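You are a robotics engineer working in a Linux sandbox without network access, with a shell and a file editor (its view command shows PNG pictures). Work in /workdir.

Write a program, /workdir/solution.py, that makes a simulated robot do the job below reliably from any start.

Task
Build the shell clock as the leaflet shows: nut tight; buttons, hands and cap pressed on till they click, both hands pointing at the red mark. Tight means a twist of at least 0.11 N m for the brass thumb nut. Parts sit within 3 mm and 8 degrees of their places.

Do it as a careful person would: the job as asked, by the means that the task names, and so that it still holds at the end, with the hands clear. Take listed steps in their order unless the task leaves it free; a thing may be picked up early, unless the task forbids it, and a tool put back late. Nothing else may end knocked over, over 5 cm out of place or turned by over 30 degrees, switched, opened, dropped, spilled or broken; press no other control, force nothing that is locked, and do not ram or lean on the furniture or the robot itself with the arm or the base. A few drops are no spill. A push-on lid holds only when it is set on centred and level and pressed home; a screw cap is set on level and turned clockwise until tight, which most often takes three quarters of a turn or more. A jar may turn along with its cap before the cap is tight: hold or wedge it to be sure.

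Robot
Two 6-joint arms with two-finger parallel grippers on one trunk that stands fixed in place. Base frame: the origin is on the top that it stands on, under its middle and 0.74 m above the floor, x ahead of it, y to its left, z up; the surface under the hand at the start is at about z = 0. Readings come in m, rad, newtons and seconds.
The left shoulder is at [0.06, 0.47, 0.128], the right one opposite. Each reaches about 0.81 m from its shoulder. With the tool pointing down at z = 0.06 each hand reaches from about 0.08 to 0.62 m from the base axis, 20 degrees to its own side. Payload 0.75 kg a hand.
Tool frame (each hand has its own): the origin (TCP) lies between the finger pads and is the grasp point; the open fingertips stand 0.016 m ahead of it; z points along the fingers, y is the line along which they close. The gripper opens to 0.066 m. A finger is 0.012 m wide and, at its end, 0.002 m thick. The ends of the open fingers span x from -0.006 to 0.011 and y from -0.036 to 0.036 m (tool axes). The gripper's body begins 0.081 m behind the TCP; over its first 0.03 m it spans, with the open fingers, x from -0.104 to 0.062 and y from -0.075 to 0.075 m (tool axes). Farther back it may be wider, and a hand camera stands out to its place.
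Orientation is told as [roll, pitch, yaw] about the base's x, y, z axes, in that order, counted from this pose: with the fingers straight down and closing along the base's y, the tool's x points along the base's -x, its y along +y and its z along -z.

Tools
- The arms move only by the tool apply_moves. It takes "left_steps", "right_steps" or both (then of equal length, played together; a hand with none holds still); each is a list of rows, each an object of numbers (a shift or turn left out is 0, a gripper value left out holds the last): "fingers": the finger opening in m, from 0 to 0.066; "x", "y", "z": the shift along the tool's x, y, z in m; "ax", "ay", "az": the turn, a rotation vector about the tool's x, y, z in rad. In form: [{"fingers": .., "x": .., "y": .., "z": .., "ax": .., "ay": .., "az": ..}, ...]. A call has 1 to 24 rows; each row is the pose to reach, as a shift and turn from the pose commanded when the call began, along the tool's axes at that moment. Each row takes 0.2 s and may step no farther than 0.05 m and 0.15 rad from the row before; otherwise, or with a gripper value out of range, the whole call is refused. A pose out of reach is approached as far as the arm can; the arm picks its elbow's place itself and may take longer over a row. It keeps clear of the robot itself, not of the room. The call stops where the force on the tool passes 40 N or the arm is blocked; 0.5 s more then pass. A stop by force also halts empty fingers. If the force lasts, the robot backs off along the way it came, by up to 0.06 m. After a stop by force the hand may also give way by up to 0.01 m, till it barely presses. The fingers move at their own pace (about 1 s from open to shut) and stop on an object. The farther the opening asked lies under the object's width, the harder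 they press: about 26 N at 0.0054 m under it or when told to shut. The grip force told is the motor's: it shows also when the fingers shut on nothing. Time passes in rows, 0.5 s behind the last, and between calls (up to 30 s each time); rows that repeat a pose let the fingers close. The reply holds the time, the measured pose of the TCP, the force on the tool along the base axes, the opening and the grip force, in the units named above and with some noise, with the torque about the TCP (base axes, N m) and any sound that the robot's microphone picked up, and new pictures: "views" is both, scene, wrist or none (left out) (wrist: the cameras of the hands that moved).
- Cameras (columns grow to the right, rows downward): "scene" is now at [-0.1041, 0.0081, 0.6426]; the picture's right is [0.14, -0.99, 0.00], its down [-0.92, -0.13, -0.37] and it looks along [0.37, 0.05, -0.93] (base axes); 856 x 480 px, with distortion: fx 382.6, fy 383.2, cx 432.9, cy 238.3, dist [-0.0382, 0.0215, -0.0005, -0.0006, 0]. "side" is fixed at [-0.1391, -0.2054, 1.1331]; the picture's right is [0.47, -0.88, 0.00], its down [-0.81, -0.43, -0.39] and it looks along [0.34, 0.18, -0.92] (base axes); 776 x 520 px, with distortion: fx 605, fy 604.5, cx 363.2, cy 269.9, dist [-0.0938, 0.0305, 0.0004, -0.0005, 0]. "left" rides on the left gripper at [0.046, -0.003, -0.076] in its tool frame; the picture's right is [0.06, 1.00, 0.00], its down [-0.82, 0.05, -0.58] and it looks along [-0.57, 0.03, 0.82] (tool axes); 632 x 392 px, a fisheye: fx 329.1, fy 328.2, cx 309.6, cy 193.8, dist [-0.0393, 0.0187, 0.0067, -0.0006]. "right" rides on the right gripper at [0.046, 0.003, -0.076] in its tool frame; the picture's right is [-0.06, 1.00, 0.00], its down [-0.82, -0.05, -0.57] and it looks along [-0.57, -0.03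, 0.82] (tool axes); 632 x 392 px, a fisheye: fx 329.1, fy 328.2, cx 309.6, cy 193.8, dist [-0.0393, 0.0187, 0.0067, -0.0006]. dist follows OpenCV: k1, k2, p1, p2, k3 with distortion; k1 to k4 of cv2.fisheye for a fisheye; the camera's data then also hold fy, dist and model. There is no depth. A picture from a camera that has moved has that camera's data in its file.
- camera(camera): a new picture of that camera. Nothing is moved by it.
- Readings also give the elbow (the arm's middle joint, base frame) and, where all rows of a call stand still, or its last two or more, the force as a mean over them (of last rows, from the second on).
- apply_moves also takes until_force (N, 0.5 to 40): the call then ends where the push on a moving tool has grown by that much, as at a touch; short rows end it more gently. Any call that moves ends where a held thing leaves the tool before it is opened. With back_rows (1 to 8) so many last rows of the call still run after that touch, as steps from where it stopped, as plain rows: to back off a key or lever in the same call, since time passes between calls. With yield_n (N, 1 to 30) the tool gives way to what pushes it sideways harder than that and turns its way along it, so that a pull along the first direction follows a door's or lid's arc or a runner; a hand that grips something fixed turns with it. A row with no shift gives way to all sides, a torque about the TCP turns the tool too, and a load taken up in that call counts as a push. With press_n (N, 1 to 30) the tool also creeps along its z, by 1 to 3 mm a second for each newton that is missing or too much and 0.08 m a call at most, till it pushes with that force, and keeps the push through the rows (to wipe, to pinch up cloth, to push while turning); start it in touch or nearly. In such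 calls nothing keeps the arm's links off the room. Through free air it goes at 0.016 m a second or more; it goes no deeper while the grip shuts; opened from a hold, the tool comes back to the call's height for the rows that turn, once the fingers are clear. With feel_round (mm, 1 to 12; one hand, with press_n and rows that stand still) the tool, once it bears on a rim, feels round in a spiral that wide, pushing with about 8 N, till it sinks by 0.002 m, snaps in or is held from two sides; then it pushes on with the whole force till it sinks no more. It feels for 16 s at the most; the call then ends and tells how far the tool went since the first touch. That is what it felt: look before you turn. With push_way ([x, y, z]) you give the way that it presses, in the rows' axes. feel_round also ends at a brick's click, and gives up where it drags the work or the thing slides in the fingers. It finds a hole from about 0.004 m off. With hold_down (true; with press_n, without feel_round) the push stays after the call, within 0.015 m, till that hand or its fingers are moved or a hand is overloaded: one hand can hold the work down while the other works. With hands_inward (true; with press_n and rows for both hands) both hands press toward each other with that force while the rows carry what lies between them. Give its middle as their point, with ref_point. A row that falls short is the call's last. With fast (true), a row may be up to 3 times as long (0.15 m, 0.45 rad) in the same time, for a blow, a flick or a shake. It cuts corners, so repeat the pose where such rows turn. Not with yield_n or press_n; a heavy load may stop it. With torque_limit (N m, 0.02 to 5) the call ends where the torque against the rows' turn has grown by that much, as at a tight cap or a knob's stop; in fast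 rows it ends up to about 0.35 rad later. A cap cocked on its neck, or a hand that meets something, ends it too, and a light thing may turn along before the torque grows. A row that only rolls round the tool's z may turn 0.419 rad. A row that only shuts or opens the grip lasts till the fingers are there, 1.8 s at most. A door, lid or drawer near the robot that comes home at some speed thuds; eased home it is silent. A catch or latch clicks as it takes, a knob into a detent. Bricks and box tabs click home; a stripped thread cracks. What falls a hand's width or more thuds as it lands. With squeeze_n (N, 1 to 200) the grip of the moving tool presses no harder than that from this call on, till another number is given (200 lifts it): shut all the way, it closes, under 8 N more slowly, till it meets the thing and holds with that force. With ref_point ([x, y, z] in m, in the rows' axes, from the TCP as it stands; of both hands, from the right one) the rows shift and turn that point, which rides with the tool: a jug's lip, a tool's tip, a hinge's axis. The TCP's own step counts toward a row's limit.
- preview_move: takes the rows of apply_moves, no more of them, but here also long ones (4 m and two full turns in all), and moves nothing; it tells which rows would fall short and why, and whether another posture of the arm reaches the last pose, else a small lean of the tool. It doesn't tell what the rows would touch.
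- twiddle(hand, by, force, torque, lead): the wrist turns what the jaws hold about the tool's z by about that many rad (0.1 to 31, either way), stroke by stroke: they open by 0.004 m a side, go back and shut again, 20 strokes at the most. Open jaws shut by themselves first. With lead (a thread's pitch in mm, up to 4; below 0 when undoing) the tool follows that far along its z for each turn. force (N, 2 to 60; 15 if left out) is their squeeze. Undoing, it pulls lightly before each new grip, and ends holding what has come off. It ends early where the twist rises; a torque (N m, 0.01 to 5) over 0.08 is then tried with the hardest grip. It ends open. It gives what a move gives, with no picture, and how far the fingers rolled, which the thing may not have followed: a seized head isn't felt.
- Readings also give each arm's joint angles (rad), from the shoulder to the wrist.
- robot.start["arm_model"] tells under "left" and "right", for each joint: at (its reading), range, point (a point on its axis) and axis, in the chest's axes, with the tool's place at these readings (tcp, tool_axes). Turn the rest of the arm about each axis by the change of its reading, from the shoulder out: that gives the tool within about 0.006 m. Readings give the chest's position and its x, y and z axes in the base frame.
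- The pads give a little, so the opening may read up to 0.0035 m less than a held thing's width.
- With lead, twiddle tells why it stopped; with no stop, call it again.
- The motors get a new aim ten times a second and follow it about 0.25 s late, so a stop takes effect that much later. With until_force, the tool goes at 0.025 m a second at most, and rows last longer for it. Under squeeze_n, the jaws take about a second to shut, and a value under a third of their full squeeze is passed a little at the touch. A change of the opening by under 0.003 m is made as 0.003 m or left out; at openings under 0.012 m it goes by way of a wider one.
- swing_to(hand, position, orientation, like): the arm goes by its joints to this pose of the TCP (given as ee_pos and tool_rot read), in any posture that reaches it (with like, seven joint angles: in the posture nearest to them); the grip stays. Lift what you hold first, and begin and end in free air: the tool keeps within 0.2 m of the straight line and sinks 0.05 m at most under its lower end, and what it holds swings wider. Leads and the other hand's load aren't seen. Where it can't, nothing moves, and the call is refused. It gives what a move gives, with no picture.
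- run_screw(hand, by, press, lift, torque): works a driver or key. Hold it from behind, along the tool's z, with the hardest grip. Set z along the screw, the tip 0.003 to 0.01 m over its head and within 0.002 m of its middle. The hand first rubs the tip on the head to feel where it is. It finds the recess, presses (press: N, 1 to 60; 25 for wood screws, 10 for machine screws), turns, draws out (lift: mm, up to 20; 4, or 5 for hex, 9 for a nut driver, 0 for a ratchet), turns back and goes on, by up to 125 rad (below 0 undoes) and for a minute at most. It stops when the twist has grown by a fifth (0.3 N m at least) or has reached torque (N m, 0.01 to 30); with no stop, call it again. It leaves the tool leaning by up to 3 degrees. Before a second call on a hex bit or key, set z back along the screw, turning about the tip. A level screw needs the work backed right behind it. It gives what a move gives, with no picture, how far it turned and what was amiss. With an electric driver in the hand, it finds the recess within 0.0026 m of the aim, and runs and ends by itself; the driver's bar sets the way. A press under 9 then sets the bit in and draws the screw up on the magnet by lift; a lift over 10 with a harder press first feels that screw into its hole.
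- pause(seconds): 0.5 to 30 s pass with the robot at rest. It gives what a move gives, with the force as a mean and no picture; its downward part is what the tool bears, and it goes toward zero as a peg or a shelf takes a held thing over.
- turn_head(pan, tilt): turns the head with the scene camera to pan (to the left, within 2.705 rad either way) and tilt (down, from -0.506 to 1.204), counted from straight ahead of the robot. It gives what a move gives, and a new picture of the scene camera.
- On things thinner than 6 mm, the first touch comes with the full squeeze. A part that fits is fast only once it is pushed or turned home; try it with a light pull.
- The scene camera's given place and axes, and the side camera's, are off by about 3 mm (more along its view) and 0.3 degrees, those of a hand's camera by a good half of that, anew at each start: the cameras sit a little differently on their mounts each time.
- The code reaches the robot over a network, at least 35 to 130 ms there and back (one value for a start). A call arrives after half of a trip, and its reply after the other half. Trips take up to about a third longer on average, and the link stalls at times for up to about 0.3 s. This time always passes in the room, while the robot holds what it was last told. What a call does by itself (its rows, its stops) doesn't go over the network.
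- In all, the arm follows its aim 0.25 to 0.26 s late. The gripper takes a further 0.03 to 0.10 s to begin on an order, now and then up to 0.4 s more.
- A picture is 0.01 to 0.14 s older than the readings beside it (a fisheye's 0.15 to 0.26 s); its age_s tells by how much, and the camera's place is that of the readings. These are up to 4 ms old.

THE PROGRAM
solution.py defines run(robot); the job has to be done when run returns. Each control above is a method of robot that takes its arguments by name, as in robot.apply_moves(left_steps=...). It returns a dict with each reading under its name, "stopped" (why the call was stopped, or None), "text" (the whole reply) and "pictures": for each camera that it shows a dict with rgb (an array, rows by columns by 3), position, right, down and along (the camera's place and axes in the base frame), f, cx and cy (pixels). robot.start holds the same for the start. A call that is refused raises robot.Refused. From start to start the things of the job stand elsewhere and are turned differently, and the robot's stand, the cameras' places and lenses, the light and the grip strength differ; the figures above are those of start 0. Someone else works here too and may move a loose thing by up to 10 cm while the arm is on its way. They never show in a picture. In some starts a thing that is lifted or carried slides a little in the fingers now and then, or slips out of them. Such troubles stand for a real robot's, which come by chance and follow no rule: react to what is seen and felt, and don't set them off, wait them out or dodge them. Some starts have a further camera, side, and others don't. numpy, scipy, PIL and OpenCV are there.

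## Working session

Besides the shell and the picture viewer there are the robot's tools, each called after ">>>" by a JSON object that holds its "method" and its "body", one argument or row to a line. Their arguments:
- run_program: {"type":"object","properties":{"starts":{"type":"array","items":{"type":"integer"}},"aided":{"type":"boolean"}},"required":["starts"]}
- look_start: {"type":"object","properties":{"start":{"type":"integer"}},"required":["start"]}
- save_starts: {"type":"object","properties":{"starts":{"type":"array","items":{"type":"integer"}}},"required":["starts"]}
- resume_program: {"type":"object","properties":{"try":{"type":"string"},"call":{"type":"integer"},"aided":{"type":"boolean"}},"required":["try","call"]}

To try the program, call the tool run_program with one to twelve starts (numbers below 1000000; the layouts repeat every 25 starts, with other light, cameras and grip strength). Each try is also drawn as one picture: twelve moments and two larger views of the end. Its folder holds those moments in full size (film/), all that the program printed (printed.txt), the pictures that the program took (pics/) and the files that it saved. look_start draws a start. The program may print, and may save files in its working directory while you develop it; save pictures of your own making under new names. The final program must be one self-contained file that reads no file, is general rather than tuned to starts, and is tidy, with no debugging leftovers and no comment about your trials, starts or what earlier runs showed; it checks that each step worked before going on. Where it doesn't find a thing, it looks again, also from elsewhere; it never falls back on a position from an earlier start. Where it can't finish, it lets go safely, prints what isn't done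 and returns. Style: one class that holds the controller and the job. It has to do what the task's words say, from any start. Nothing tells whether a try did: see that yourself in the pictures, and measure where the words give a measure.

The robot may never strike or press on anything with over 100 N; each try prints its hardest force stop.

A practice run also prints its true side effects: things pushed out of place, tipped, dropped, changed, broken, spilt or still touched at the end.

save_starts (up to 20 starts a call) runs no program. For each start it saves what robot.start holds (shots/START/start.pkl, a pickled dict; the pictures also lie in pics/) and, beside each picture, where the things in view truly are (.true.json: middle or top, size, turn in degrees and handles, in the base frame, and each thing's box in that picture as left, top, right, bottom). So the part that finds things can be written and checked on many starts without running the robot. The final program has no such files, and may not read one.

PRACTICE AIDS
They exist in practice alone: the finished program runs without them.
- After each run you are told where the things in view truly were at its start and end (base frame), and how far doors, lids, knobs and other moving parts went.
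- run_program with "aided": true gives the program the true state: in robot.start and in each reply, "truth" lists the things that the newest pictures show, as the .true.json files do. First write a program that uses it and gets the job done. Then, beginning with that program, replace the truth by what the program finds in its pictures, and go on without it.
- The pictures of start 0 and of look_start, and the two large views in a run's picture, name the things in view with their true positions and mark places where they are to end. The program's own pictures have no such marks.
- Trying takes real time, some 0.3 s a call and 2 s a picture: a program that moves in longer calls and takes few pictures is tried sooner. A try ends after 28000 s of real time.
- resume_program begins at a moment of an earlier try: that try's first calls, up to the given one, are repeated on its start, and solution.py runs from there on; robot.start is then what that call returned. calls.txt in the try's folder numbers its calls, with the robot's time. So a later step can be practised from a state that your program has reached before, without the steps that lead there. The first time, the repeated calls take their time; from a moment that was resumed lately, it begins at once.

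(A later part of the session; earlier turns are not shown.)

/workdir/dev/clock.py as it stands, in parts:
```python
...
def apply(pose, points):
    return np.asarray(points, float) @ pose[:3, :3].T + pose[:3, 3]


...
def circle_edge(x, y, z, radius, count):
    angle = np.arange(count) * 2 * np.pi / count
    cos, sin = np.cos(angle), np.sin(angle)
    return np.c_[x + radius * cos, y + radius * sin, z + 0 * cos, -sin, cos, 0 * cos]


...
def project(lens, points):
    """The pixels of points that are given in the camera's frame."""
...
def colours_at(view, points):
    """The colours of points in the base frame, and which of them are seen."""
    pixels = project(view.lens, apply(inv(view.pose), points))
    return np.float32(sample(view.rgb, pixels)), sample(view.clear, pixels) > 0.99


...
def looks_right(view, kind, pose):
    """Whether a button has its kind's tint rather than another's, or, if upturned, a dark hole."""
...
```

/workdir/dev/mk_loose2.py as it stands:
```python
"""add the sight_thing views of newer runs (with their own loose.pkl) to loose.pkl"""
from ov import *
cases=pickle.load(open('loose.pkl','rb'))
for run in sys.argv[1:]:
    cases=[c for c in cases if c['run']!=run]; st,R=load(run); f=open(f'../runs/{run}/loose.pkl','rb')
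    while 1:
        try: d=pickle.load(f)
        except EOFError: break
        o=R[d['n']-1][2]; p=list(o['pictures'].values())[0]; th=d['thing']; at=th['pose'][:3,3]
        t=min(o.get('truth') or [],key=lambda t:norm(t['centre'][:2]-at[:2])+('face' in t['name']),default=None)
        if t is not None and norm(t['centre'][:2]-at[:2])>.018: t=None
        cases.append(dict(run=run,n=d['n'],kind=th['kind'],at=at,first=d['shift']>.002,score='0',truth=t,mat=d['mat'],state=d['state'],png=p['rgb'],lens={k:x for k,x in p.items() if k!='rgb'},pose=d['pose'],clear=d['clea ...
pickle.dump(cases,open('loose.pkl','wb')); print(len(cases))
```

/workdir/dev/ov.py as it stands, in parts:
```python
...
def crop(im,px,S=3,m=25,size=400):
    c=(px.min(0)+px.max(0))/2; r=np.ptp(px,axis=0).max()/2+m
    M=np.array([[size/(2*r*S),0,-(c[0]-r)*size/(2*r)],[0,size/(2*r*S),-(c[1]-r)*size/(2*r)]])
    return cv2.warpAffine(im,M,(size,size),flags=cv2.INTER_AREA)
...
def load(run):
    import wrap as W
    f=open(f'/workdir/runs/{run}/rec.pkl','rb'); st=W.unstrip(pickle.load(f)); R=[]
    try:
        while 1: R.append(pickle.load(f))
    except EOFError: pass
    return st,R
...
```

```bash
cd /workdir/runs; for s in 58 43 53 29 40 74; do echo == $s; grep -c "STEP.*False" 024_start$s/log.txt; grep "STEP.*False\|TEXT\|NOTE final\|press_top ->\|shift_face ->\|search ->\|mount -> False\|pick -> False\|inspect -> False\|Traceback" 024_start$s/log.txt | grep -v "heard: snap'\]$" | cut -c1-170; done; python - <<'E'
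import cv2,numpy as np
ims=[cv2.imread(f'024_start{s}/final.png') for s in (58,43,53,29,40,74)]
ims=[cv2.resize(i[:,:i.shape[0]],(300,300)) for i in ims if i is not None]
cv2.imwrite('../view/a.png',np.vstack([np.hstack(ims[:3]),np.hstack(ims[3:])]))
E
```

```text
== 58
4
  55 inspect -> False
  55 STEP ('scallop', 3) False
 275 search -> upturned
 285 pick -> False
 285 STEP ('cockle', 11) False
 290 search -> upturned
 315 STEP ('cockle', 11) False
 704 TEXT ['stopped in row 7 (right hand): the torque grew by the amount asked; the commanded pose is now the measured one']
 733 STEP ('hour hand', None) False
 854 NOTE final hour hand [ -0.5  -0.9   1.0 -48.1  25.5   7.6]
 855 NOTE final minute hand [ -0.7  -1.0   1.5  10.9 -39.0 -15.1]
 856 NOTE final cap [ 0.2  0.3 -1.1 21.8  6.4 -0.0]
 859 NOTE final hour hand [  0.1  -0.7   0.6 -33.3 -13.3  -7.3]
 860 NOTE final minute hand [ -0.0  -0.4  -0.6  45.7 -31.3  -4.4]
 861 NOTE final cap [-0.2  0.5 -2.2 71.4 34.1 -0.0]
== 43
16
  40 STEP ('starfish', 12) False
  78 inspect -> False
  78 STEP ('scallop', 3) False
 120 inspect -> False
 120 STEP ('scallop', 6) False
 125 inspect -> False
 125 STEP ('scallop', 6) False
 162 inspect -> False
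 162 STEP ('scallop', 9) False
 167 inspect -> False
 167 STEP ('scallop', 9) False
 172 inspect -> False
 172 STEP ('scallop', 9) False
 177 inspect -> False
 177 STEP ('scallop', 9) False
 182 inspect -> False
 182 STEP ('scallop', 9) False
 187 inspect -> False
 187 STEP ('scallop', 9) False
 192 inspect -> False
 192 STEP ('scallop', 9) False
 197 inspect -> False
 197 STEP ('scallop', 9) False
 208 search -> scallop
 224 STEP ('scallop', 9) False
 389 STEP ('cockle', 11) False
 472 STEP ('sea glass', 4) False
 539 inspect -> False
 539 STEP ('sea glass', 10) False
 767 TEXT ['stopped in row 3 (right hand): the torque grew by the amount asked; the commanded pose is now the measured one']
 786 TEXT ['stopped in row 2 (right hand): the torque grew by the amount asked; the commanded pose is now the measured one']
 892 NOTE final hour hand [ -1.0  -0.9   4.1 -22.7  39.5   2.7]
 893 NOTE final minute hand [  0.1  -0.1  -0.6  76.2 -29.7  -0.5]
 894 NOTE final cap [-0.2  0.2  0.5 25.5 -6.8  0.0]
 897 NOTE final hour hand [  0.6  -1.4   5.1 -19.1 -20.0  -6.5]
 898 NOTE final minute hand [ -0.4  -0.5   1.1 -49.5 -64.6 -21.9]
 899 NOTE final cap [-0.4  0.8 -2.6 55.0 63.7 -0.0]
== 53
10
  21 inspect -> False
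  21 STEP ('starfish', 12) False
  26 inspect -> False
  26 STEP ('starfish', 12) False
  76 search -> None
 158 inspect -> False
 158 STEP ('scallop', 6) False
 163 inspect -> False
 163 STEP ('scallop', 6) False
 168 inspect -> False
 168 STEP ('scallop', 6) False
 173 inspect -> False
 173 STEP ('scallop', 6) False
 178 inspect -> False
 178 STEP ('scallop', 6) False
 200 STEP ('scallop', 6) False
 281 STEP ('cockle', 1) False
 463 STEP ('sea glass', 4) False
 755 TEXT ['stopped in row 4 (right hand): the torque grew by the amount asked; the commanded pose is now the measured one']
 774 TEXT ['stopped in row 3 (right hand): the torque grew by the amount asked; the commanded pose is now the measured one']
 891 NOTE final hour hand [ -0.9  -0.8   3.7 -18.0  28.9   0.9]
 892 NOTE final minute hand [  -0.9   -1.1    4.5 -110.9   18.4   -1.7]
 893 NOTE final cap [-0.3 -0.2  1.1 24.2  6.4  0.0]
 896 NOTE final hour hand [  0.3  -0.8   2.7 -36.8 -28.2  -7.1]
 897 NOTE final minute hand [ -0.3  -0.6   1.1 -58.7 -58.5 -16.8]
 898 NOTE final cap [ -0.2   0.7  -2.9 106.9  59.5  -0.0]
== 29
3
  40 STEP ('starfish', 12) False
 205 STEP ('cockle', 1) False
 399 STEP ('sea glass', 4) False
 678 TEXT ['stopped in row 5 (right hand): the torque grew by the amount asked; the commanded pose is now the measured one']
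 802 NOTE final hour hand [ -0.8  -1.0   4.7 -26.6  41.1   2.6]
 803 NOTE final minute hand [ -0.3  -1.1   4.4 -16.8  51.6   9.4]
 804 NOTE final cap [ 0.0  0.3 -0.4 40.6 -2.7 -0.0]
 807 NOTE final hour hand [ -0.9   0.2   8.7 -55.4 -29.0 -85.7]
 808 NOTE final minute hand [ -0.3  -0.8   2.9 -62.3 -47.3 -14.2]
 809 NOTE final cap [-0.3  0.4 -1.4 47.9 37.8 -0.0]
== 40
1
 627 TEXT ['stopped in row 15 (right hand): the torque grew by the amount asked; the commanded pose is now the measured one']
 697 STEP ('minute hand', None) False
 781 NOTE final hour hand [ -0.4  -0.8   0.3 -65.2  33.6 -21.1]
 782 NOTE final minute hand [ -0.4  -0.6   0.2  21.8 -44.9 -13.7]
 783 NOTE final cap [ 0.2  0.3 -0.9 20.5  4.9 -0.0]
 786 NOTE final hour hand [  0.2  -0.6   0.5 -34.5 -25.9 -33.2]
 787 NOTE final minute hand [ -0.4  -0.7   1.7 -42.3 -59.3 -24.2]
 788 NOTE final cap [-0.2  0.7 -2.2 67.4 24.9 -0.0]
== 74
11
  38 STEP ('starfish', 12) False
 143 press_top -> None
 143 STEP ('scallop', 6) False
 147 STEP ('scallop', 6) False
 169 STEP ('scallop', 6) False
 225 press_top -> None
 225 STEP ('scallop', 6) False
 229 STEP ('scallop', 6) False
 253 STEP ('scallop', 6) False
 324 inspect -> False
 324 STEP ('cockle', 1) False
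 550 TEXT ["left hand out of reach, approached as far as the arm can: row 11 (row 11: the arm would meet the robot's body; short by 0.009 m and 0.0 rad)"]
 551 inspect -> False
 551 STEP ('sea glass', 10) False
 566 TEXT ["left hand out of reach, approached as far as the arm can: row 12 (row 12: the arm would meet the robot's body; short by 0.028 m and 0.0 rad)"]
 567 TEXT ["left hand out of reach, approached as far as the arm can: row 2 (row 2: the arm would meet the robot's body; short by 0.019 m and 0.0 rad)"]
 574 STEP ('sea glass', 10) False
 801 TEXT ['stopped in row 3 (right hand): the torque grew by the amount asked; the commanded pose is now the measured one']
 901 STEP ('cap', None) False
 936 NOTE final hour hand [ 0.2  1.0  3.7 33.7 -5.5  6.7]
 937 NOTE final minute hand [ -0.3   0.8   2.5  69.6 -42.7  19.3]
 938 NOTE final cap [  0.1  -0.1   0.1 -27.4  14.3  -0.0]
 941 NOTE final hour hand [-0.6  0.4  2.1 34.8 23.4  1.4]
 942 NOTE final minute hand [-1.4  1.3  8.2  4.1 87.8 -9.1]
 943 NOTE final cap [  0.0   0.1   0.4 -23.7 -17.3   0.0]
```

View /workdir/view/a.png

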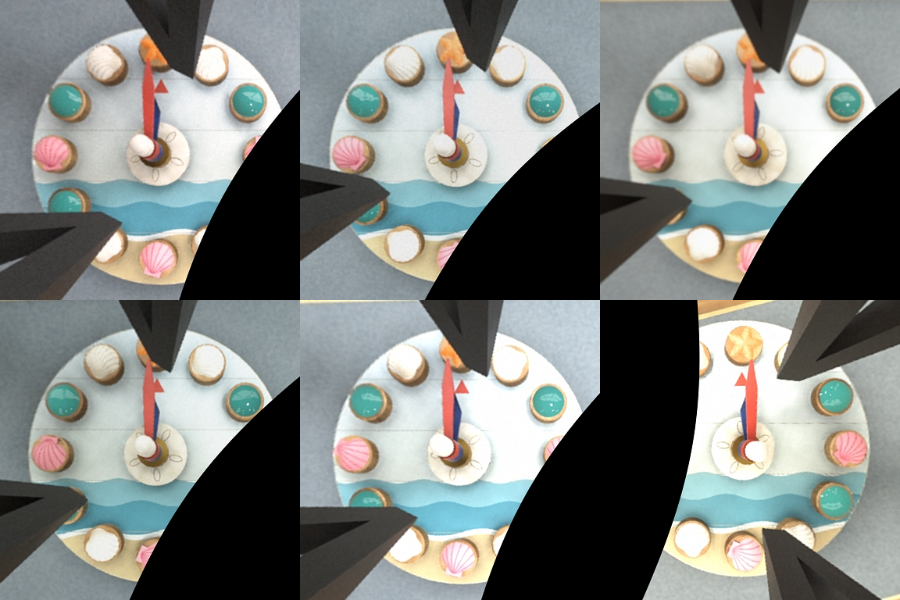

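```bash
cd /workdir/dev; python mk_loose2.py 024_start{58,43,53,29,40,74}; cat > col2.py <<'E'
from ov import *
np.set_printoptions(precision=2,suppress=True,linewidth=200,floatmode='fixed')
G={}; ims=[]
for k in pickle.load(open('loose.pkl','rb')):
    t=k['truth']
    if t is None or 'button' not in t['name'] or k.get('result') is None or t['tilt']>90: continue
    v=SimpleNamespace(rgb=cv2.imdecode(k['png'],1),lens=k['lens'],pose=k['pose'],clear=np.float32(cv2.imdecode(k['clear'],0)))
    pts=np.vstack([circle_edge(0,0,0.013,r,12)[:,:3] for r in (.002,.004,.006,.008)])
    c,seen=colours_at(v,apply(k['result'],pts)); c=c[seen]; m=np.median(c/c.sum(1,keepdims=True),0)
    kind=t['name'][:-7]; G.setdefault((kind,k['run']),[]).append(np.r_[m,np.median(c,0)])
    if not looks_right(v,kind,k['result']):
        px=project(v.lens,apply(inv(v.pose)@k['result'],circle_edge(0,0,.005,.018,20)[:,:3])); ims.append(crop(v.rgb[...,::-1].copy(),px,S=1,m=5,size=120))
for n,v in sorted(G.items()): v=np.array(v); print(n,len(v),v.mean(0)[:3],'r',v[:,0].min().round(2),v[:,0].max().round(2),v.mean(0)[3:].round())
ims=ims[:12]; cv2.imwrite('../view/a.png',np.hstack(ims))
E
python col2.py | grep -v "sea glass"
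```

```text
575
('cockle', '021_start36') 8 [0.35 0.33 0.31] r 0.35 0.36 [186.00 177.00 166.00]
('cockle', '021_start45') 19 [0.34 0.34 0.32] r 0.33 0.35 [220.00 220.00 209.00]
('cockle', '021_start50') 8 [0.34 0.34 0.32] r 0.34 0.35 [215.00 212.00 200.00]
('cockle', '021_start57') 10 [0.35 0.34 0.31] r 0.34 0.36 [204.00 196.00 184.00]
('cockle', '024_start29') 10 [0.34 0.34 0.32] r 0.33 0.35 [210.00 211.00 197.00]
('cockle', '024_start40') 8 [0.34 0.34 0.32] r 0.33 0.35 [231.00 228.00 217.00]
('cockle', '024_start43') 18 [0.34 0.34 0.32] r 0.33 0.34 [237.00 233.00 226.00]
('cockle', '024_start53') 14 [0.34 0.34 0.32] r 0.33 0.36 [232.00 232.00 221.00]
('cockle', '024_start58') 8 [0.35 0.34 0.32] r 0.34 0.35 [185.00 179.00 168.00]
('cockle', '024_start74') 8 [0.36 0.34 0.31] r 0.34 0.36 [224.00 212.00 194.00]
('scallop', '021_start36') 6 [0.44 0.27 0.29] r 0.41 0.45 [193.00 121.00 128.00]
('scallop', '021_start45') 8 [0.42 0.28 0.30] r 0.4 0.43 [225.00 154.00 162.00]
('scallop', '021_start50') 6 [0.42 0.28 0.30] r 0.4 0.43 [232.00 158.00 168.00]
('scallop', '021_start57') 6 [0.43 0.28 0.29] r 0.41 0.44 [206.00 134.00 141.00]
('scallop', '024_start29') 6 [0.43 0.28 0.29] r 0.41 0.44 [193.00 129.00 134.00]
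('scallop', '024_start40') 6 [0.43 0.28 0.29] r 0.39 0.44 [223.00 147.00 155.00]
('scallop', '024_start43') 10 [0.41 0.29 0.30] r 0.36 0.43 [227.00 162.00 169.00]
('scallop', '024_start53') 9 [0.43 0.28 0.29] r 0.38 0.45 [212.00 139.00 144.00]
('scallop', '024_start58') 6 [0.43 0.28 0.29] r 0.43 0.45 [185.00 117.00 123.00]
('scallop', '024_start74') 14 [0.44 0.28 0.28] r 0.39 0.46 [212.00 138.00 140.00]
('starfish', '021_start36') 2 [0.54 0.30 0.15] r 0.54 0.54 [182.00 102.00  52.00]
('starfish', '021_start45') 2 [0.49 0.33 0.18] r 0.46 0.52 [228.00 156.00  89.00]
('starfish', '021_start50') 2 [0.51 0.32 0.18] r 0.5 0.52 [221.00 140.00  77.00]
('starfish', '021_start57') 2 [0.53 0.31 0.16] r 0.53 0.53 [204.00 122.00  64.00]
('starfish', '024_start29') 4 [0.53 0.32 0.15] r 0.51 0.55 [205.00 123.00  60.00]
('starfish', '024_start40') 2 [0.49 0.32 0.18] r 0.47 0.52 [230.00 153.00  86.00]
('starfish', '024_start43') 4 [0.49 0.32 0.18] r 0.44 0.53 [227.00 151.00  84.00]
('starfish', '024_start53') 6 [0.46 0.34 0.20] r 0.4 0.56 [235.00 176.00 109.00]
('starfish', '024_start58') 2 [0.54 0.31 0.15] r 0.54 0.54 [162.00  94.00  47.00]
('starfish', '024_start74') 4 [0.52 0.31 0.17] r 0.46 0.55 [222.00 140.00  76.00]
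```

View /workdir/view/a.png

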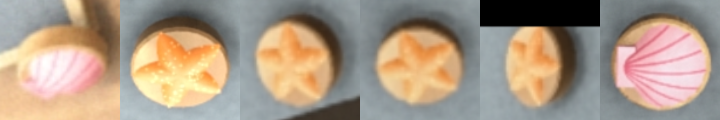

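```bash
cd /workdir/runs; awk '$1>=72 && $1<=226' 024_start43/log.txt | grep "survey\|PLAN\|inspect ->\|sight_thing\|NOTE parts\|search" | cut -c1-150 | head -64; echo; awk '$1>=150 && $1<=200' 024_start53/log.txt | grep "survey\|PLAN\|inspect ->\|sight_thing\|NOTE parts\|search" | cut -c1-150
```

```text
  74 survey True face [ 346.0 -104.9    7.1] san:0.2 sca:0.3 sca:0.3 sca:0.3 coc:0.4 coc:0.6 coc:0.7 coc:2.1 sea:1.6 sea:1.7 sea:1.8 sea:1.8 was:0.4 n
  74 PLAN ('scallop', 3) t=141 right cost 0.8 at [353.6  59.9  12.0] turn 59 tilt 10 spot None cpu 0.5
  78 fit 18 sight_thing 0.79 n126 [-4.0  2.4  0.1  8.7 -9.9  0.0]
  78 inspect -> False
  80 survey True face [ 346.0 -104.9    7.1] san:0.2 sca:0.6 sca:0.3 sca:0.8 coc:0.4 coc:0.3 coc:0.4 coc:2.1 sea:1.6 sea:1.7 sea:1.8 sea:1.8 was:0.5 n
  80 PLAN ('scallop', 3) t=159 right cost 1.0 at [295.6 103.9  12.0] turn 75 tilt 15 spot None cpu 0.5
  84 fit 19 sight_thing 0.80 n127 [-5.7  2.1  0.5 10.3 -8.3  0.0]
  84 inspect -> True
  88 fit 20 sight_thing 0.79 n127 [-0.2  0.2 -0.0  9.7 -6.8  0.0]
 117 survey True face [ 345.6 -106.0    1.8] san:0.2 sca:0.3 sca:0.3 coc:0.3 coc:0.4 coc:0.6 coc:2.0 sea:1.6 sea:1.6 sea:1.7 sea:1.8 was:0.5 nut:0.9 h
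 117 PLAN ('scallop', 6) t=226 left cost 0.9 at [469.4 127.9  12.0] turn -45 tilt 15 spot None cpu 0.3
 120 fit 31 sight_thing 0.77 n127 [ -0.8  -0.2   0.6 -14.9 -11.3   0.0]
 120 inspect -> False
 122 survey True face [ 345.6 -106.0    1.8] san:0.2 sca:0.3 sca:0.4 coc:0.3 coc:0.4 coc:0.6 coc:2.0 sea:1.6 sea:1.6 sea:1.7 sea:1.7 was:0.5 nut:0.9 h
 122 PLAN ('scallop', 6) t=239 left cost 0.9 at [195.7 137.9  12.0] turn -75 tilt 15 spot None cpu 0.4
 125 fit 32 sight_thing 0.76 n126 [ -2.6   3.2  -0.2 -13.5 -13.2   0.0]
 125 inspect -> False
 127 survey True face [ 345.6 -106.0    1.8] san:0.2 sca:0.3 sca:0.6 coc:0.3 coc:0.3 coc:0.4 coc:2.0 sea:1.6 sea:1.6 sea:1.7 sea:1.7 was:0.5 nut:0.9 h
 127 PLAN ('scallop', 6) t=253 left cost 0.8 at [455.5  69.9  12.0] turn -45 tilt 15 spot None cpu 0.3
 130 fit 33 sight_thing 0.78 n127 [-1.8 -1.1  0.5 -4.2  1.0  0.0]
 130 inspect -> True
 134 fit 34 sight_thing 0.77 n127 [ 0.4 -0.2  0.0 -2.8 -3.1  0.0]
 159 survey True face [ 347.0 -107.5  -11.5] san:0.2 sca:0.2 coc:0.4 coc:0.4 coc:0.4 coc:2.0 sea:1.5 sea:1.6 sea:1.7 sea:1.7 was:0.5 nut:0.9 hou:2.0 m
 159 PLAN ('scallop', 9) t=311 left cost 0.3 at [349.6 165.8  12.0] turn -14 tilt 0 spot None cpu 0.1
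 162 fit 42 sight_thing 0.69 n114 [  0.4  -0.1  -0.4 -16.0 -30.6  -0.0]
 162 inspect -> False
 164 survey True face [ 347.0 -107.5  -11.5] san:0.2 sca:2.2 coc:0.3 coc:0.4 coc:0.4 coc:0.3 sea:1.5 sea:1.6 sea:1.7 sea:1.7 was:0.6 nut:0.9 hou:1.9 m
 164 PLAN ('scallop', 9) t=323 right cost 0.0 at [263.6 -50.0  42.0] turn 75 tilt 0 spot None cpu 0.2
 167 fit 43 sight_thing 0.22 n116 [ 1.8  0.2 -1.8  2.3  5.9 -0.0]
 167 inspect -> False
 169 survey True face [ 347.0 -107.5  -11.5] san:0.2 sca:2.6 coc:0.3 coc:0.4 coc:0.4 coc:0.4 sea:1.5 sea:1.6 sea:1.7 sea:1.7 was:0.6 nut:0.9 hou:1.9 m
 169 PLAN ('scallop', 9) t=336 right cost 0.1 at [ 255.6 -141.9   42.0] turn 105 tilt 0 spot None cpu 0.1
 172 fit 44 sight_thing 0.38 n129 [   3.1   24.9   14.1   26.2 -550.3    8.8]
 172 inspect -> False
 174 survey True face [ 347.0 -107.5  -11.5] san:0.2 sca:2.8 coc:0.3 coc:0.4 coc:0.4 coc:0.3 sea:1.6 sea:1.6 sea:1.7 sea:1.7 was:0.6 nut:0.9 hou:1.9 m
 174 PLAN ('scallop', 9) t=351 right cost 0.0 at [257.6 -65.9  42.0] turn 59 tilt 0 spot None cpu 0.1
 177 fit 45 sight_thing 0.23 n126 [ 6.8 15.2 -1.4 -2.6  9.4 -0.0]
 177 inspect -> False
 179 survey True face [ 347.0 -107.5  -11.5] san:0.2 sca:1.8 coc:0.3 coc:0.3 coc:0.4 coc:1.8 sea:1.6 sea:1.6 sea:1.7 sea:1.8 was:0.5 nut:0.9 hou:1.9 m
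 179 PLAN ('scallop', 9) t=365 left cost 0.4 at [471.4 125.9  12.0] turn -14 tilt 5 spot None cpu 0.1
 182 fit 46 sight_thing 0.73 n116 [  1.2   1.1   0.2  -3.1 -19.4   0.0]
 182 inspect -> False
 184 survey True face [ 347.0 -107.5  -11.5] san:0.2 sca:1.9 coc:0.3 coc:0.3 coc:0.4 coc:1.8 sea:1.5 sea:1.6 sea:1.6 sea:1.7 was:0.6 nut:0.9 hou:1.9 m
 184 PLAN ('scallop', 9) t=377 left cost 0.3 at [355.6  59.9  12.0] turn -59 tilt 5 spot None cpu 0.2
 187 fit 47 sight_thing 0.68 n117 [ -1.3  -1.4   0.4 -16.0 -13.3   0.0]
 187 inspect -> False
 189 survey True face [ 347.0 -107.5  -11.5] san:0.1 sca:1.9 coc:0.3 coc:0.3 coc:0.3 coc:1.8 sea:1.6 sea:1.6 sea:1.7 sea:1.8 was:0.5 nut:0.9 hou:1.9 m
 189 PLAN ('scallop', 9) t=390 left cost 0.3 at [197.7 137.9  12.0] turn -45 tilt 0 spot None cpu 0.1
 192 fit 48 sight_thing 0.65 n115 [ -1.6  -0.3   0.1  -5.9 -14.1   0.0]
 192 inspect -> False
 194 survey True face [ 347.0 -107.5  -11.5] san:0.2 sca:1.8 coc:0.3 coc:0.3 coc:0.4 coc:1.9 sea:1.5 sea:1.6 sea:1.7 sea:1.8 was:0.5 nut:0.9 hou:1.9 m
 194 PLAN ('scallop', 9) t=403 left cost 0.4 at [349.6 165.8  12.0] turn -105 tilt 0 spot None cpu 0.1
 197 fit 49 sight_thing 0.68 n115 [ -0.2  -0.3  -0.6 -20.2  -4.4  -0.0]
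 197 inspect -> False
 199 survey True face [ 347.0 -107.5  -11.5] san:0.1 sca:3.7 coc:0.3 coc:0.4 coc:0.4 coc:0.3 sea:1.5 sea:1.6 sea:1.7 sea:1.8 was:0.5 nut:1.0 hou:1.9 m
 201 NOTE parts sca:2.1[524.0 250.0]
 201 fit 50 sight_thing 0.76 n130 [ -3.1  -2.5  -1.9 -61.2 767.4  20.6]
 203 NOTE parts 
 205 NOTE parts 
 207 NOTE parts sca:3.6[522.0 246.0]
 207 fit 51 sight_thing 0.73 n131 [ -0.1   4.8  -2.8   8.5 649.5  -2.9]
 208 search -> scallop
 208 PLAN ('scallop', 9) t=436 left cost 2.4 at [524.5 250.5   8.2] turn -20 tilt 0 spot [220.0   0.0  12.0] cpu 1.9
 211 fit 52 sight_thing 0.73 n130 [ -4.0  -1.5   4.0 -23.0 745.7   7.8]

 154 survey True face [347.0 -56.9  12.5] san:0.1 sca:0.8 sca:1.4 coc:0.4 coc:0.4 coc:0.3 coc:0.4 sea:1.4 sea:1.9 sea:2.0 sea:2.2 was:0.4 nut:0.6 hou:
 154 PLAN ('scallop', 6) t=266 left cost 0.3 at [461.5 123.9  12.0] turn -90 tilt 0 spot None cpu 0.2
 158 fit 32 sight_thing 0.72 n115 [  2.3  -0.9  -0.4 -13.5 -18.2   0.0]
 158 inspect -> False
 160 survey True face [347.0 -56.9  12.5] san:0.1 sca:0.3 sca:1.3 coc:0.4 coc:0.4 coc:0.4 coc:1.6 sea:1.5 sea:1.8 sea:2.1 sea:2.2 was:0.4 nut:0.6 hou:
 160 PLAN ('scallop', 6) t=282 left cost 0.3 at [361.6 225.8  12.0] turn -90 tilt 0 spot None cpu 0.2
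 163 fit 33 sight_thing 0.74 n114 [  2.9  -0.3  -0.1 -31.0 -16.0   0.0]
 163 inspect -> False
 165 survey True face [347.0 -56.9  12.5] san:0.1 sca:1.3 sca:0.5 coc:0.3 coc:0.5 coc:0.4 coc:1.7 sea:1.6 sea:1.9 sea:2.1 sea:2.3 was:0.4 nut:0.6 hou:
 165 PLAN ('scallop', 6) t=294 left cost 0.2 at [443.5 257.7  12.0] turn -30 tilt 0 spot None cpu 0.1
 168 fit 34 sight_thing 0.71 n116 [  4.1  -0.3  -0.6 -14.4 -21.4  -0.0]
 168 inspect -> False
 170 survey True face [347.0 -56.9  12.5] san:0.1 sca:1.4 sca:0.4 coc:0.4 coc:0.4 coc:0.4 coc:1.6 sea:1.4 sea:1.9 sea:2.1 sea:2.3 was:0.4 nut:0.6 hou:
 170 PLAN ('scallop', 6) t=304 left cost 0.2 at [231.7 159.8  12.0] turn -59 tilt 0 spot None cpu 0.1
 173 fit 35 sight_thing 0.76 n115 [  2.2   0.2  -0.1 -14.6  -9.5   0.0]
 173 inspect -> False
 175 survey True face [347.0 -56.9  12.5] san:0.1 sca:0.4 sca:1.2 coc:0.4 coc:0.4 coc:0.4 coc:1.7 sea:1.5 sea:1.9 sea:2.1 sea:2.2 was:0.3 nut:0.6 hou:
 175 PLAN ('scallop', 6) t=316 left cost 0.2 at [387.5 123.9  12.0] turn -45 tilt 0 spot None cpu 0.2
 178 fit 36 sight_thing 0.71 n116 [  1.6  -0.9  -0.5 -11.1 -15.1  -0.0]
 178 inspect -> False
 180 survey True face [347.0 -56.9  12.5] san:0.1 sca:1.4 sca:2.3 coc:0.3 coc:0.4 coc:0.5 coc:0.4 sea:1.5 sea:1.8 sea:2.1 sea:2.3 was:0.4 nut:0.6 hou:
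 180 PLAN ('scallop', 6) t=328 left cost 0.2 at [483.4 299.7  12.0] turn -14 tilt 0 spot None cpu 0.2
 183 fit 37 sight_thing 0.71 n126 [   8.4   -1.7   -5.0 -443.1 -169.8   25.7]
 183 inspect -> True
 186 fit 38 sight_thing 0.71 n124 [ -2.9   0.5   5.1  13.6 -12.2   0.0]
```

```bash
cd /workdir/runs; awk '$1>=112 && $1<=170' 024_start74/log.txt | grep -v "NOTE truth\|sight_face\|survey" | cut -c1-190 | head -90
```

```text
 112 pick -> True
 114 fit 31 sight_held 0.68 n84 [-0.2  0.6  0.7  5.3  3.2  0.0]
 114 fit 32 sight_held 0.68 n84 [-0.3  0.7  0.8  7.9  5.9  0.0]
 114   off [ -7.9  -6.3   5.8  47.7 -38.1  38.1] face [ 227.4   -2.0 2885.5] held-seat [   3.2   -2.9   69.7  -15.4   15.5 3140.8]
 115 align x1 True [ 0.1 -0.6  0.0] lag [-2.0 10.3 12.3  1.8 -5.7 -2.8]
 116 fit 34 sight_held 0.50 n84 [-0.3  0.6  0.7 10.1  4.0  0.0]
 116 fit 35 sight_held 0.62 n93 [  2.5  -1.8  -4.0 157.8 154.2   0.6]
 116   off [ -7.0  -6.1   4.8  46.6 -38.1  38.7] face [ 227.3   -1.5 2887.9] held-seat [   -3.4     4.4     6.9  -136.0   147.8 -3134.7]
 116 insert -> None
 118 fit 37 sight_held 0.63 n92 [-0.3  0.4  0.8  0.1  4.1 -0.0]
 118 fit 38 sight_held 0.68 n84 [  -3.8    3.7    4.5 -148.6 -147.4    0.9]
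 118   off [ -8.5  -6.9   3.4  47.6 -38.6  39.3] face [ 227.4   -2.1 2886.5] held-seat [   -0.8    -1.2    59.3    -7.8    16.0 -3139.7]
 119 align x1 True [-0.6 -0.1  1.8] lag [-2.0 10.3 12.3  1.8 -5.7 -2.8]
 120 fit 40 sight_held 0.57 n97 [ 0.4 -0.3 -1.5 11.3 20.6 -0.1]
 120 fit 41 sight_held 0.57 n84 [  -3.6    3.7    4.0 -145.8 -151.7    0.9]
 120   off [ -8.5  -6.4   2.9  48.3 -39.4  39.3] face [ 227.6   -2.3 2887.6] held-seat [   0.2    0.8   11.6  -13.3   12.4 3138.5]
 121 descend held-seat [-0.4  0.1  7.3] F [0.4 0.0 1.8] T -0.05 J7 0.02 op 30.4 
 122 sink held-seat [-0.1 -0.2  5.7] F [ 0.6 -0.7  1.7] T -0.04 J7 0.02 op 30.4 
 123 sink held-seat [ 0.6 -1.2  2.4] F [ 1.2 -1.3  1.0] T -0.05 J7 0.02 op 30.4 
 123 sink -> True
 123 insert -> pose
 124 sink held-seat [ 0.5 -1.0  1.9] F [0.6 0.4 2.4] T -0.04 J7 0.02 op 30.4 
 125 sink held-seat [-0.1 -0.3  0.5] F [0.1 0.1 4.0] T -0.02 J7 0.02 op 30.4 
 125 sink -> True
 126 push_home held-seat [ 0.3 -0.9 -0.3] F [-0.7  1.5  9.5] T -0.03 J7 0.02 op 30.4 
 127 push_home held-seat [ 0.3 -0.9 -0.3] F [-0.5  3.3 13.0] T 0.01 J7 0.02 op 30.4 
 128 push_home held-seat [ 0.4 -1.0 -0.4] F [ 0.0 -0.8 18.2] T 0.03 J7 0.02 op 30.4 
 129 push_home held-seat [ 0.4 -0.8 -0.6] F [ 0.1 -0.4  7.7] T 0.00 J7 0.02 op 30.4 
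 130 finish held-seat [ 1.7 -1.2 -3.4] F [ 0.8 -0.9  5.0] T 0.01 J7 0.02 op 39.4 
 131 mount -> True
 132   off [ -8.0  -6.5   3.4  47.0 -38.9  39.4] face [ 227.3   -2.3 2890.3]
 132 fit 44 locate 0.57 n127 [  1.0  -0.9  -1.0 -11.3  40.9  -0.0]
 132 fit 45 locate 0.57 n127 [  1.1  -1.0  -5.8 -15.6  37.8  -0.0]
 132 locate -> [  1.0  -0.9  -1.0 -11.3  40.9  -0.0]
 133 press_top tip [306.4 -12.5  63.2] F [ 1.1  0.1 -4.1] T -0.01 op 0.0/23 
 134 align x1 True [-0.3  0.3  1.8] lag [-2.0 10.3 12.3  1.8 -5.7 -2.8]
 135 sink tip [313.9 -25.1  65.2] F [ 2.1 -3.1  6.0] T -0.04 op 0.0/23 
 136 sink tip [314.3 -26.4  65.2] F [ 2.2 -4.8  8.9] T 0.00 op 0.0/23 
 136 sink -> False
 137 push_home tip [314.0 -26.3  65.1] F [-0.2 -1.3 17.3] T 0.04 op 0.0/23 
 138 push_home tip [312.8 -25.4  65.0] F [-3.3  4.4 19.5] T 0.05 op 0.0/23 
 139 push_home tip [312.8 -25.4  65.0] F [-3.1  3.9 22.8] T 0.04 op 0.0/23 
 140 push_home tip [313.0 -25.2  65.0] F [-1.6  0.5 27.9] T 0.02 op 0.0/23 
 141 push_home tip [314.0 -25.9  64.8] F [-0.2  1.8 32.8] T 0.00 op 0.0/23 
 142 push_home tip [313.3 -25.9  64.9] F [-0.5  1.7 13.7] T 0.02 op 0.0/23 
 143 press_top -> None
 143 fasten -> False
 143 STEP ('scallop', 6) False
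 146 visit -> right
 147   off [ -16.4  -12.4   22.3   41.9  -33.6 -114.8] face [ 226.9   -2.0 2888.5]
 147 fit 47 locate 0.42 n116 [  3.4  -3.5   0.5  27.2 132.0  -0.0]
 147 fit 48 locate 0.44 n116 [ 3.9 -3.5 -2.9 37.3 97.3 -0.0]
 147 locate -> None
 147 STEP ('scallop', 6) False
 149 PLAN ('scallop', 6) t=261 left cost 0.1 at [309.6 -14.0  42.0] turn -59 tilt 0 spot None cpu 0.3
 151 align x1 True [ 1.0 -0.1 -4.7] lag [-2.0 10.3 12.3  1.8 -5.7 -2.8]
 152 fit 49 sight_thing 0.71 n104 [   0.5   -5.0    4.7 -213.1 -253.9    4.4]
 152 inspect -> True
 152 replan ('scallop', 6) t=270 left cost 2.4 at [308.9 -17.9  46.4] turn -59 tilt 0 spot [140.0 180.0  12.0] cpu 1.3
 154 align x1 True [-0.4 -0.7 -1.4] lag [-2.0 10.3 12.3  1.8 -5.7 -2.8]
 155 fit 50 sight_thing 0.73 n104 [   0.1   -1.7    0.7 -287.7  -53.0    8.0]
 158 align x3 True [ 0.3  0.3 -2.2] lag [-3.9  8.5  7.4  0.5  0.0 -3.5]
 159 sink tip [309.2 -18.4  49.8] F [ 1.3 -4.8  0.2] T -0.06 op 44.6/0 
 159 sink -> True
 160 pick tip [308.9 -17.9  49.7] F [-1.7  3.2 -1.1] T 0.04 op 30.4/33 
 161 pick -> True
 163 align x1 True [ 0.3 -0.3 -0.1] lag [-3.9  8.5  7.4  0.5  0.0 -3.5]
 164 sink held-seat [ 218.4 -154.4  -26.7] F [ 0.9 -0.1  2.9] T -0.03 J7 -0.04 op 30.4 
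 165 sink held-seat [ 218.0 -153.6  -27.5] F [-0.3  0.2  5.8] T 0.00 J7 -0.04 op 30.4 
 166 sink held-seat [ 217.8 -153.4  -28.0] F [0.6 0.1 5.0] T -0.03 J7 -0.04 op 30.4 
 167 sink held-seat [ 217.4 -152.8  -29.0] F [ 0.8 -1.5  7.2] T 0.02 J7 -0.04 op 30.4 
 167 sink -> False
 168 set_down held-seat [ 218.4 -154.6  -31.1] F [0.1 0.3 2.5] T 0.04 J7 -0.04 op 39.4 
 169 set_down -> True
 169 STEP ('scallop', 6) False
```

```bash
cd /workdir/runs; awk '$1>=100 && $1<=113' 024_start74/log.txt | grep -v "NOTE truth\|sight_face\|survey" | cut -c1-190;  awk '$1>=170 && $1<=228' 024_start74/log.txt | grep -v "NOTE truth\|sight_face\|survey\|push_home\|sink " | cut -c1-170; python - <<'E'
import cv2,numpy as np,glob
fs=[f for f in sorted(glob.glob('024_start74/ov/*')) if 'face' not in f and 29<=int(f.split('/')[-1][:4])<=41]
ims=[cv2.resize(cv2.imread(f),(300,300)) for f in fs]; ims+=[0*ims[0]]*(-len(ims)%5)
cv2.imwrite('../view/a.png',np.vstack([np.hstack(ims[i:i+5]) for i in range(0,len(ims),5)]))
E
```

```text
 101 PLAN ('scallop', 6) t=183 left cost 0.0 at [329.6 191.8  12.0] turn -45 tilt 0 spot None cpu 0.1
 103 align x1 True [-0.3  1.5 -1.0] lag [-2.0 10.3 12.3  1.8 -5.7 -2.8]
 104 fit 29 sight_thing 0.72 n116 [  2.6  -2.1  -0.3 -18.2 -16.9  -0.0]
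 104 inspect -> True
 104 replan ('scallop', 6) t=191 left cost 0.0 at [332.1 189.8  11.7] turn -45 tilt 0 spot None cpu 0.1
 106 align x1 True [-0.1  0.5 -0.9] lag [-2.0 10.3 12.3  1.8 -5.7 -2.8]
 107 fit 30 sight_thing 0.78 n124 [ 0.1  0.2  0.3 -2.0 -5.0  0.0]
 108 align x1 True [-0.1  0.2 -0.7] lag [-2.0 10.3 12.3  1.8 -5.7 -2.8]
 109 sink tip [332.4 190.1  15.2] F [ 1.3 -0.6  2.0] T -0.01 op 44.0/0 
 110 sink tip [331.4 191.3  13.5] F [0.0 0.2 5.8] T -0.03 op 44.0/0 
 110 sink -> True
 111 pick tip [331.6 191.0  13.4] F [ 1.5 -0.5  8.4] T 0.00 op 30.4/33 
 112 pick -> True
 171 PLAN ('scallop', 6) t=310 left cost 0.1 at [137.8 175.8  12.0] turn -75 tilt 0 spot None cpu 0.1
 173 align x1 True [0.7 0.2 1.2] lag [-3.9  8.5  7.4  0.5  0.0 -3.5]
 174 fit 51 sight_thing 0.61 n114 [  3.2   2.0  -0.5 -32.3  -6.2  -0.0]
 174 inspect -> True
 174 replan ('scallop', 6) t=318 left cost 0.1 at [141.0 178.0  11.5] turn -75 tilt 0 spot None cpu 0.1
 176 align x1 True [-0.3 -0.6  1.0] lag [-3.9  8.5  7.4  0.5  0.0 -3.5]
 177 fit 52 sight_thing 0.69 n123 [ -0.0  -0.1  -0.2 -15.0  -9.1  -0.0]
 180 align x3 True [-1.4  0.7 -0.5] lag [-5.3 10.5  4.4  1.3  2.6 -5.8]
 182 pick tip [139.0 180.8  12.9] F [-1.9  1.5  4.5] T 0.06 op 30.4/33 
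 183 pick -> True
 185 fit 53 sight_held 0.68 n86 [ 0.5 -0.7  0.9 -0.3  1.5  0.0]
 185 fit 54 sight_held 0.70 n85 [ 0.5 -0.7  1.0 -0.8  2.4  0.0]
 185   off [ -8.7  -4.4   2.7  48.4 -37.9  38.9] face [ 227.7   -2.7 2887.1] held-seat [    0.7    -3.2    73.0    -8.0     1.8 -2621.0]
 188 align x3 True [-0.2 -0.5 -0.3] lag [-1.9 10.9 -4.0  2.9  6.9 -1.3]
 189 fit 56 sight_held 0.52 n84 [ 0.2 -0.4  1.5 12.5  5.3 -0.0]
 189 fit 57 sight_held 0.62 n97 [  1.6  -4.4  -3.5 209.4  58.8  -0.1]
 189   off [ -8.6  -4.4   1.2  48.9 -38.6  38.6] face [ 228.0   -2.8 2887.7] held-seat [   -3.0     3.9     6.7  -138.8   147.5 -2612.3]
 189 insert -> None
 191 fit 59 sight_held 0.60 n98 [ 0.0  0.1  0.3  1.1  4.0 -0.0]
 191 fit 60 sight_held 0.70 n86 [  -1.5    5.4    4.5 -199.2  -48.8    1.3]
 191   off [ -9.9  -4.6   0.7  49.0 -38.9  38.5] face [ 227.9   -3.0 2889.2] held-seat [   -1.6    -0.6    61.3     1.1     7.1 -2613.9]
 194 align x3 True [ 0.8 -0.2  0.1] lag [-3.6 15.2  6.1  3.4 -0.6 -5.6]
 195 fit 62 sight_held 0.57 n100 [  0.9  -0.1  -0.8   9.3 -13.9  -0.0]
 195 fit 63 sight_held 0.53 n103 [  1.3  -1.1  -1.8  -9.1 -13.0   0.1]
 195   off [ -9.3  -4.0   0.2  49.0 -39.3  38.3] face [ 228.2   -2.9 2889.2] held-seat [   -1.4     0.3    10.0     1.9    15.8 -2621.4]
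 196 descend held-seat [1.4 0.5 4.2] F [ 0.3 -1.1  1.0] T 0.01 J7 0.01 op 30.4 
 197 insert -> pose
 206 finish held-seat [ 4.3  3.1 -4.1] F [ 0.2 -4.2  7.9] T 0.12 J7 0.01 op 38.7 
 207 mount -> True
 208   off [ -9.2  -4.0   0.4  48.1 -41.0  37.7] face [ 228.3   -3.3 2888.8]
 208 fit 66 locate 0.54 n124 [ 2.3 -0.0 -1.3 -7.9 26.7  0.0]
 208 fit 67 locate 0.54 n123 [  2.1  -0.4  -6.0 -27.4  35.6  -0.0]
 208 locate -> [ 2.3 -0.0 -1.3 -7.9 26.7  0.0]
 209 press_top tip [302.2 -16.8  62.6] F [-0.4 -0.3 -1.6] T 0.03 op 0.0/26 
 210 align x1 True [ 0.4  0.5 -1.4] lag [-3.6 15.2  6.1  3.4 -0.6 -5.6]
 225 press_top -> None
 225 fasten -> False
 225 STEP ('scallop', 6) False
 228 visit -> right
```

View /workdir/view/a.png

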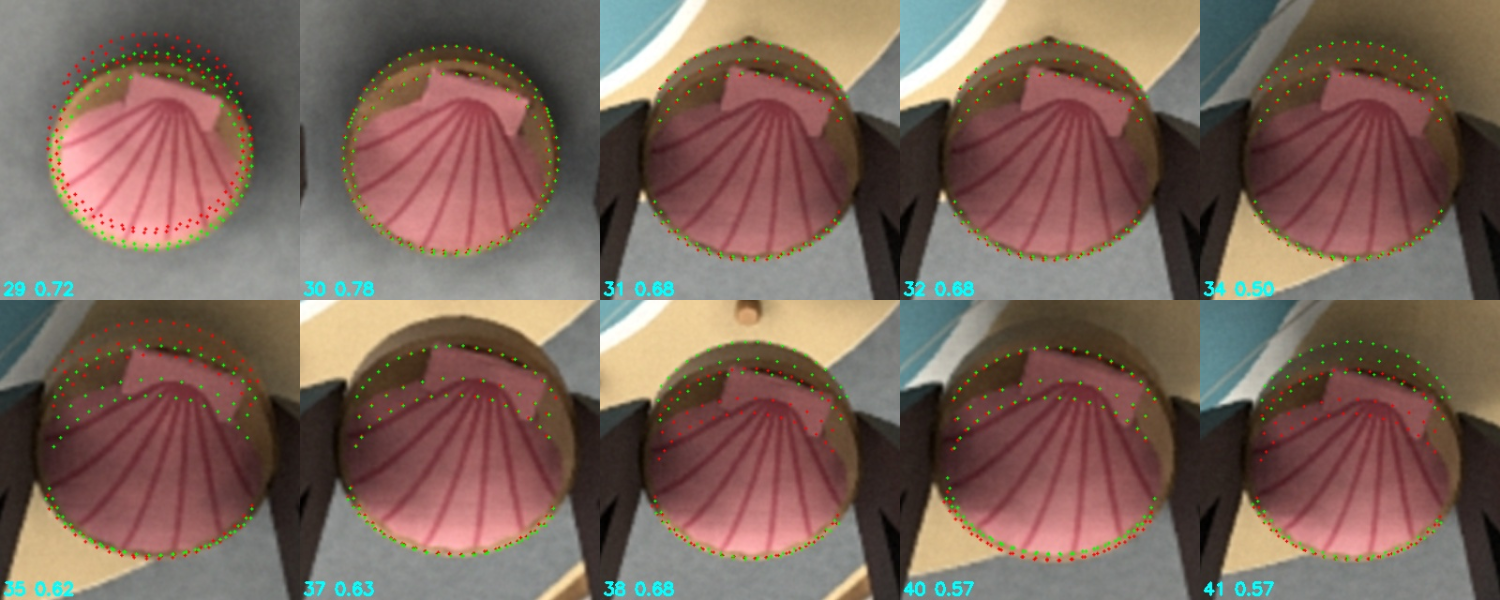

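```bash
cd /workdir/dev; cat mk_held.py t_held.py; cat ov.py | sed -n 1,60p
```

```text
"""collect the sight_held views of runs in held.pkl"""
from ov import *
import re,glob,os
cases=pickle.load(open('held.pkl','rb')) if os.path.exists('held.pkl') else []
for run in sys.argv[1:]:
    cases=[c for c in cases if c['run']!=run]; st,R=load(run)
    ns=sorted({int(l.split()[0]) for l in open(f'../runs/{run}/log.txt') if ' sight_held ' in l})
    snaps=sorted(glob.glob(f'../runs/{run}/snap/*_mount.pkl'))
    for n in ns:
        f=[f for f in snaps if int(os.path.basename(f)[:4])<n][-1]; s=pickle.load(open(f,'rb'))
        arm=[a for a in s['arms'] if a.held][0]; op=[o[arm.name+'_opening'] for _,_,o in R[:n] if arm.name+'_opening' in o][-1]
        cases.append(dict(run=run,n=n,hold=os.path.basename(f)[:4],held=arm.held,mount=arm.mount,op=op,pic=R[n-1][2]['pictures'][arm.name]))
pickle.dump(cases,open('held.pkl','wb')); print(len(cases))
from ov import *
import clock,time,copy,os
np.set_printoptions(precision=1,suppress=True,linewidth=200,floatmode='fixed')
cases=pickle.load(open('held.pkl','rb')); st=pickle.load(open('../shots/0/start.pkl','rb')); c=ClockBuilder(SimpleNamespace(start=st))
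arm=c.arms[0]; res={}; last=None; T=time.time(); S=[]
real=clock.fit
def ft(*a): f=real(*a); S.append(f.score); return f
clock.fit=ft
for k in cases:
    if (k['run'],k['hold'])!=last: arm.held=copy.deepcopy(k['held']); last=(k['run'],k['hold'])
    p={**k['pic'],'rgb':cv2.imdecode(k['pic']['rgb'],1)}; arm.mount=k['mount']; c.readings['left_opening']=k['op']; S.clear()
    ok=c.sight_held(arm,make_view(p,None,finger_mask(p,arm.mount,k['op'])))
    res[k['run'],k['n']]=(last,ok,twist(inv(k['held'].gripped)@arm.held.pose)*1000,k['held'].kind,list(S))
pickle.dump(res,open(sys.argv[1],'wb'))
G={}
for key,(g,ok,t,kind,s) in res.items():
    if ok: G.setdefault(g,[]).append(t)
    if not ok or norm(t[:3])>3 or norm(t[3:5])>80: print(key,kind,ok,t,np.round(s,2).tolist())
d=np.vstack([np.diff(v,axis=0) for v in G.values() if len(v)>1]); print('step between sights: median',np.median(np.abs(d),0).round(2).tolist(),'90%',np.percentile(np.abs(d),90,0).round(2).tolist(),'%.0fs'%(time.time()-T))
if len(sys.argv)>2:
    old=pickle.load(open(sys.argv[2],'rb')); d=np.array([res[k][2]-old[k][2] for k in res if res[k][1] and old[k][1] and res[k][3] in SHELL_RADII]); print('vs old: median',np.median(np.abs(d),0).round(2).tolist(),'90%',np.percentile(np.abs(d),90,0).round(2).tolist())
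    print('first scores',np.sort([r[4][0] for r in res.values() if r[4]])[:12].round(2).tolist())
"""overlay helpers for development"""
from clock import *
import pickle,sys,json
sys.path.insert(0,'/workdir'); from montage import montage
np.set_printoptions(precision=4,suppress=True,linewidth=200)
def draw(view,outline,pose,col=(0,255,0),im=None,S=3):
    if im is None:
        im=cv2.resize(np.ascontiguousarray(view.rgb[...,::-1]),None,fx=S,fy=S,interpolation=cv2.INTER_CUBIC)
    px,n,_=sight_lines(view,outline,pose)
    for p in px: cv2.circle(im,(int((p[0]+.5)*S),int((p[1]+.5)*S)),1,col,-1)
    return im,px
def crop(im,px,S=3,m=25,size=400):
    c=(px.min(0)+px.max(0))/2; r=np.ptp(px,axis=0).max()/2+m
    M=np.array([[size/(2*r*S),0,-(c[0]-r)*size/(2*r)],[0,size/(2*r*S),-(c[1]-r)*size/(2*r)]])
    return cv2.warpAffine(im,M,(size,size),flags=cv2.INTER_AREA)
def rect(view,pose,z,half,step=0.0001,centre=(0,0)):
    x,y=np.meshgrid(np.arange(-half[0],half[0],step)+centre[0],np.arange(half[1],-half[1],-step)+centre[1])
    px=project(view.lens,apply(pose,np.dstack([x,y,0*x+z])))
    return cv2.remap(np.ascontiguousarray(view.rgb[...,::-1]),np.float32(px),None,cv2.INTER_CUBIC)
def load(run):
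    import wrap as W
    f=open(f'/workdir/runs/{run}/rec.pkl','rb'); st=W.unstrip(pickle.load(f)); R=[]
    try:
        while 1: R.append(pickle.load(f))
    except EOFError: pass
    return st,R
def views(run,calls):
    """views at these call numbers (1-based), with the filter state that the log shows last before them"""
    import wrap as W,re
    st,R=load(run); c=ClockBuilder(SimpleNamespace(start=st)); out={}
    offs=[(int(l.split()[0]),np.array(re.findall(r'-?\d+\.\d',l)[:9],float)/1000) for l in open(f'/workdir/runs/{run}/log.txt') if '  off ' in l]
    for i,(ct,k,o) in enumerate(R,1):
        c.readings.update(o)
        if ct=='camera' and k['camera']!='scene':
            arm=c.arms[k['camera']=='right']
            for n,v in offs:
                if n==i: c.state[arm.offsets]=v[:6]; c.state[12:]=v[6:]
            if not arm.calibrated or i in calls:
                p=W.unstrip(o)['pictures'][arm.name]
                if not arm.calibrated: c.calibrate_mount(arm,p)
                if i in calls:
                    out[i]=make_view(p,c.tool(arm)@arm.mount,finger_mask(p,arm.mount,c.opening(arm))); out[i].mount=arm.mount; out[i].face=c.face()
    return out
```

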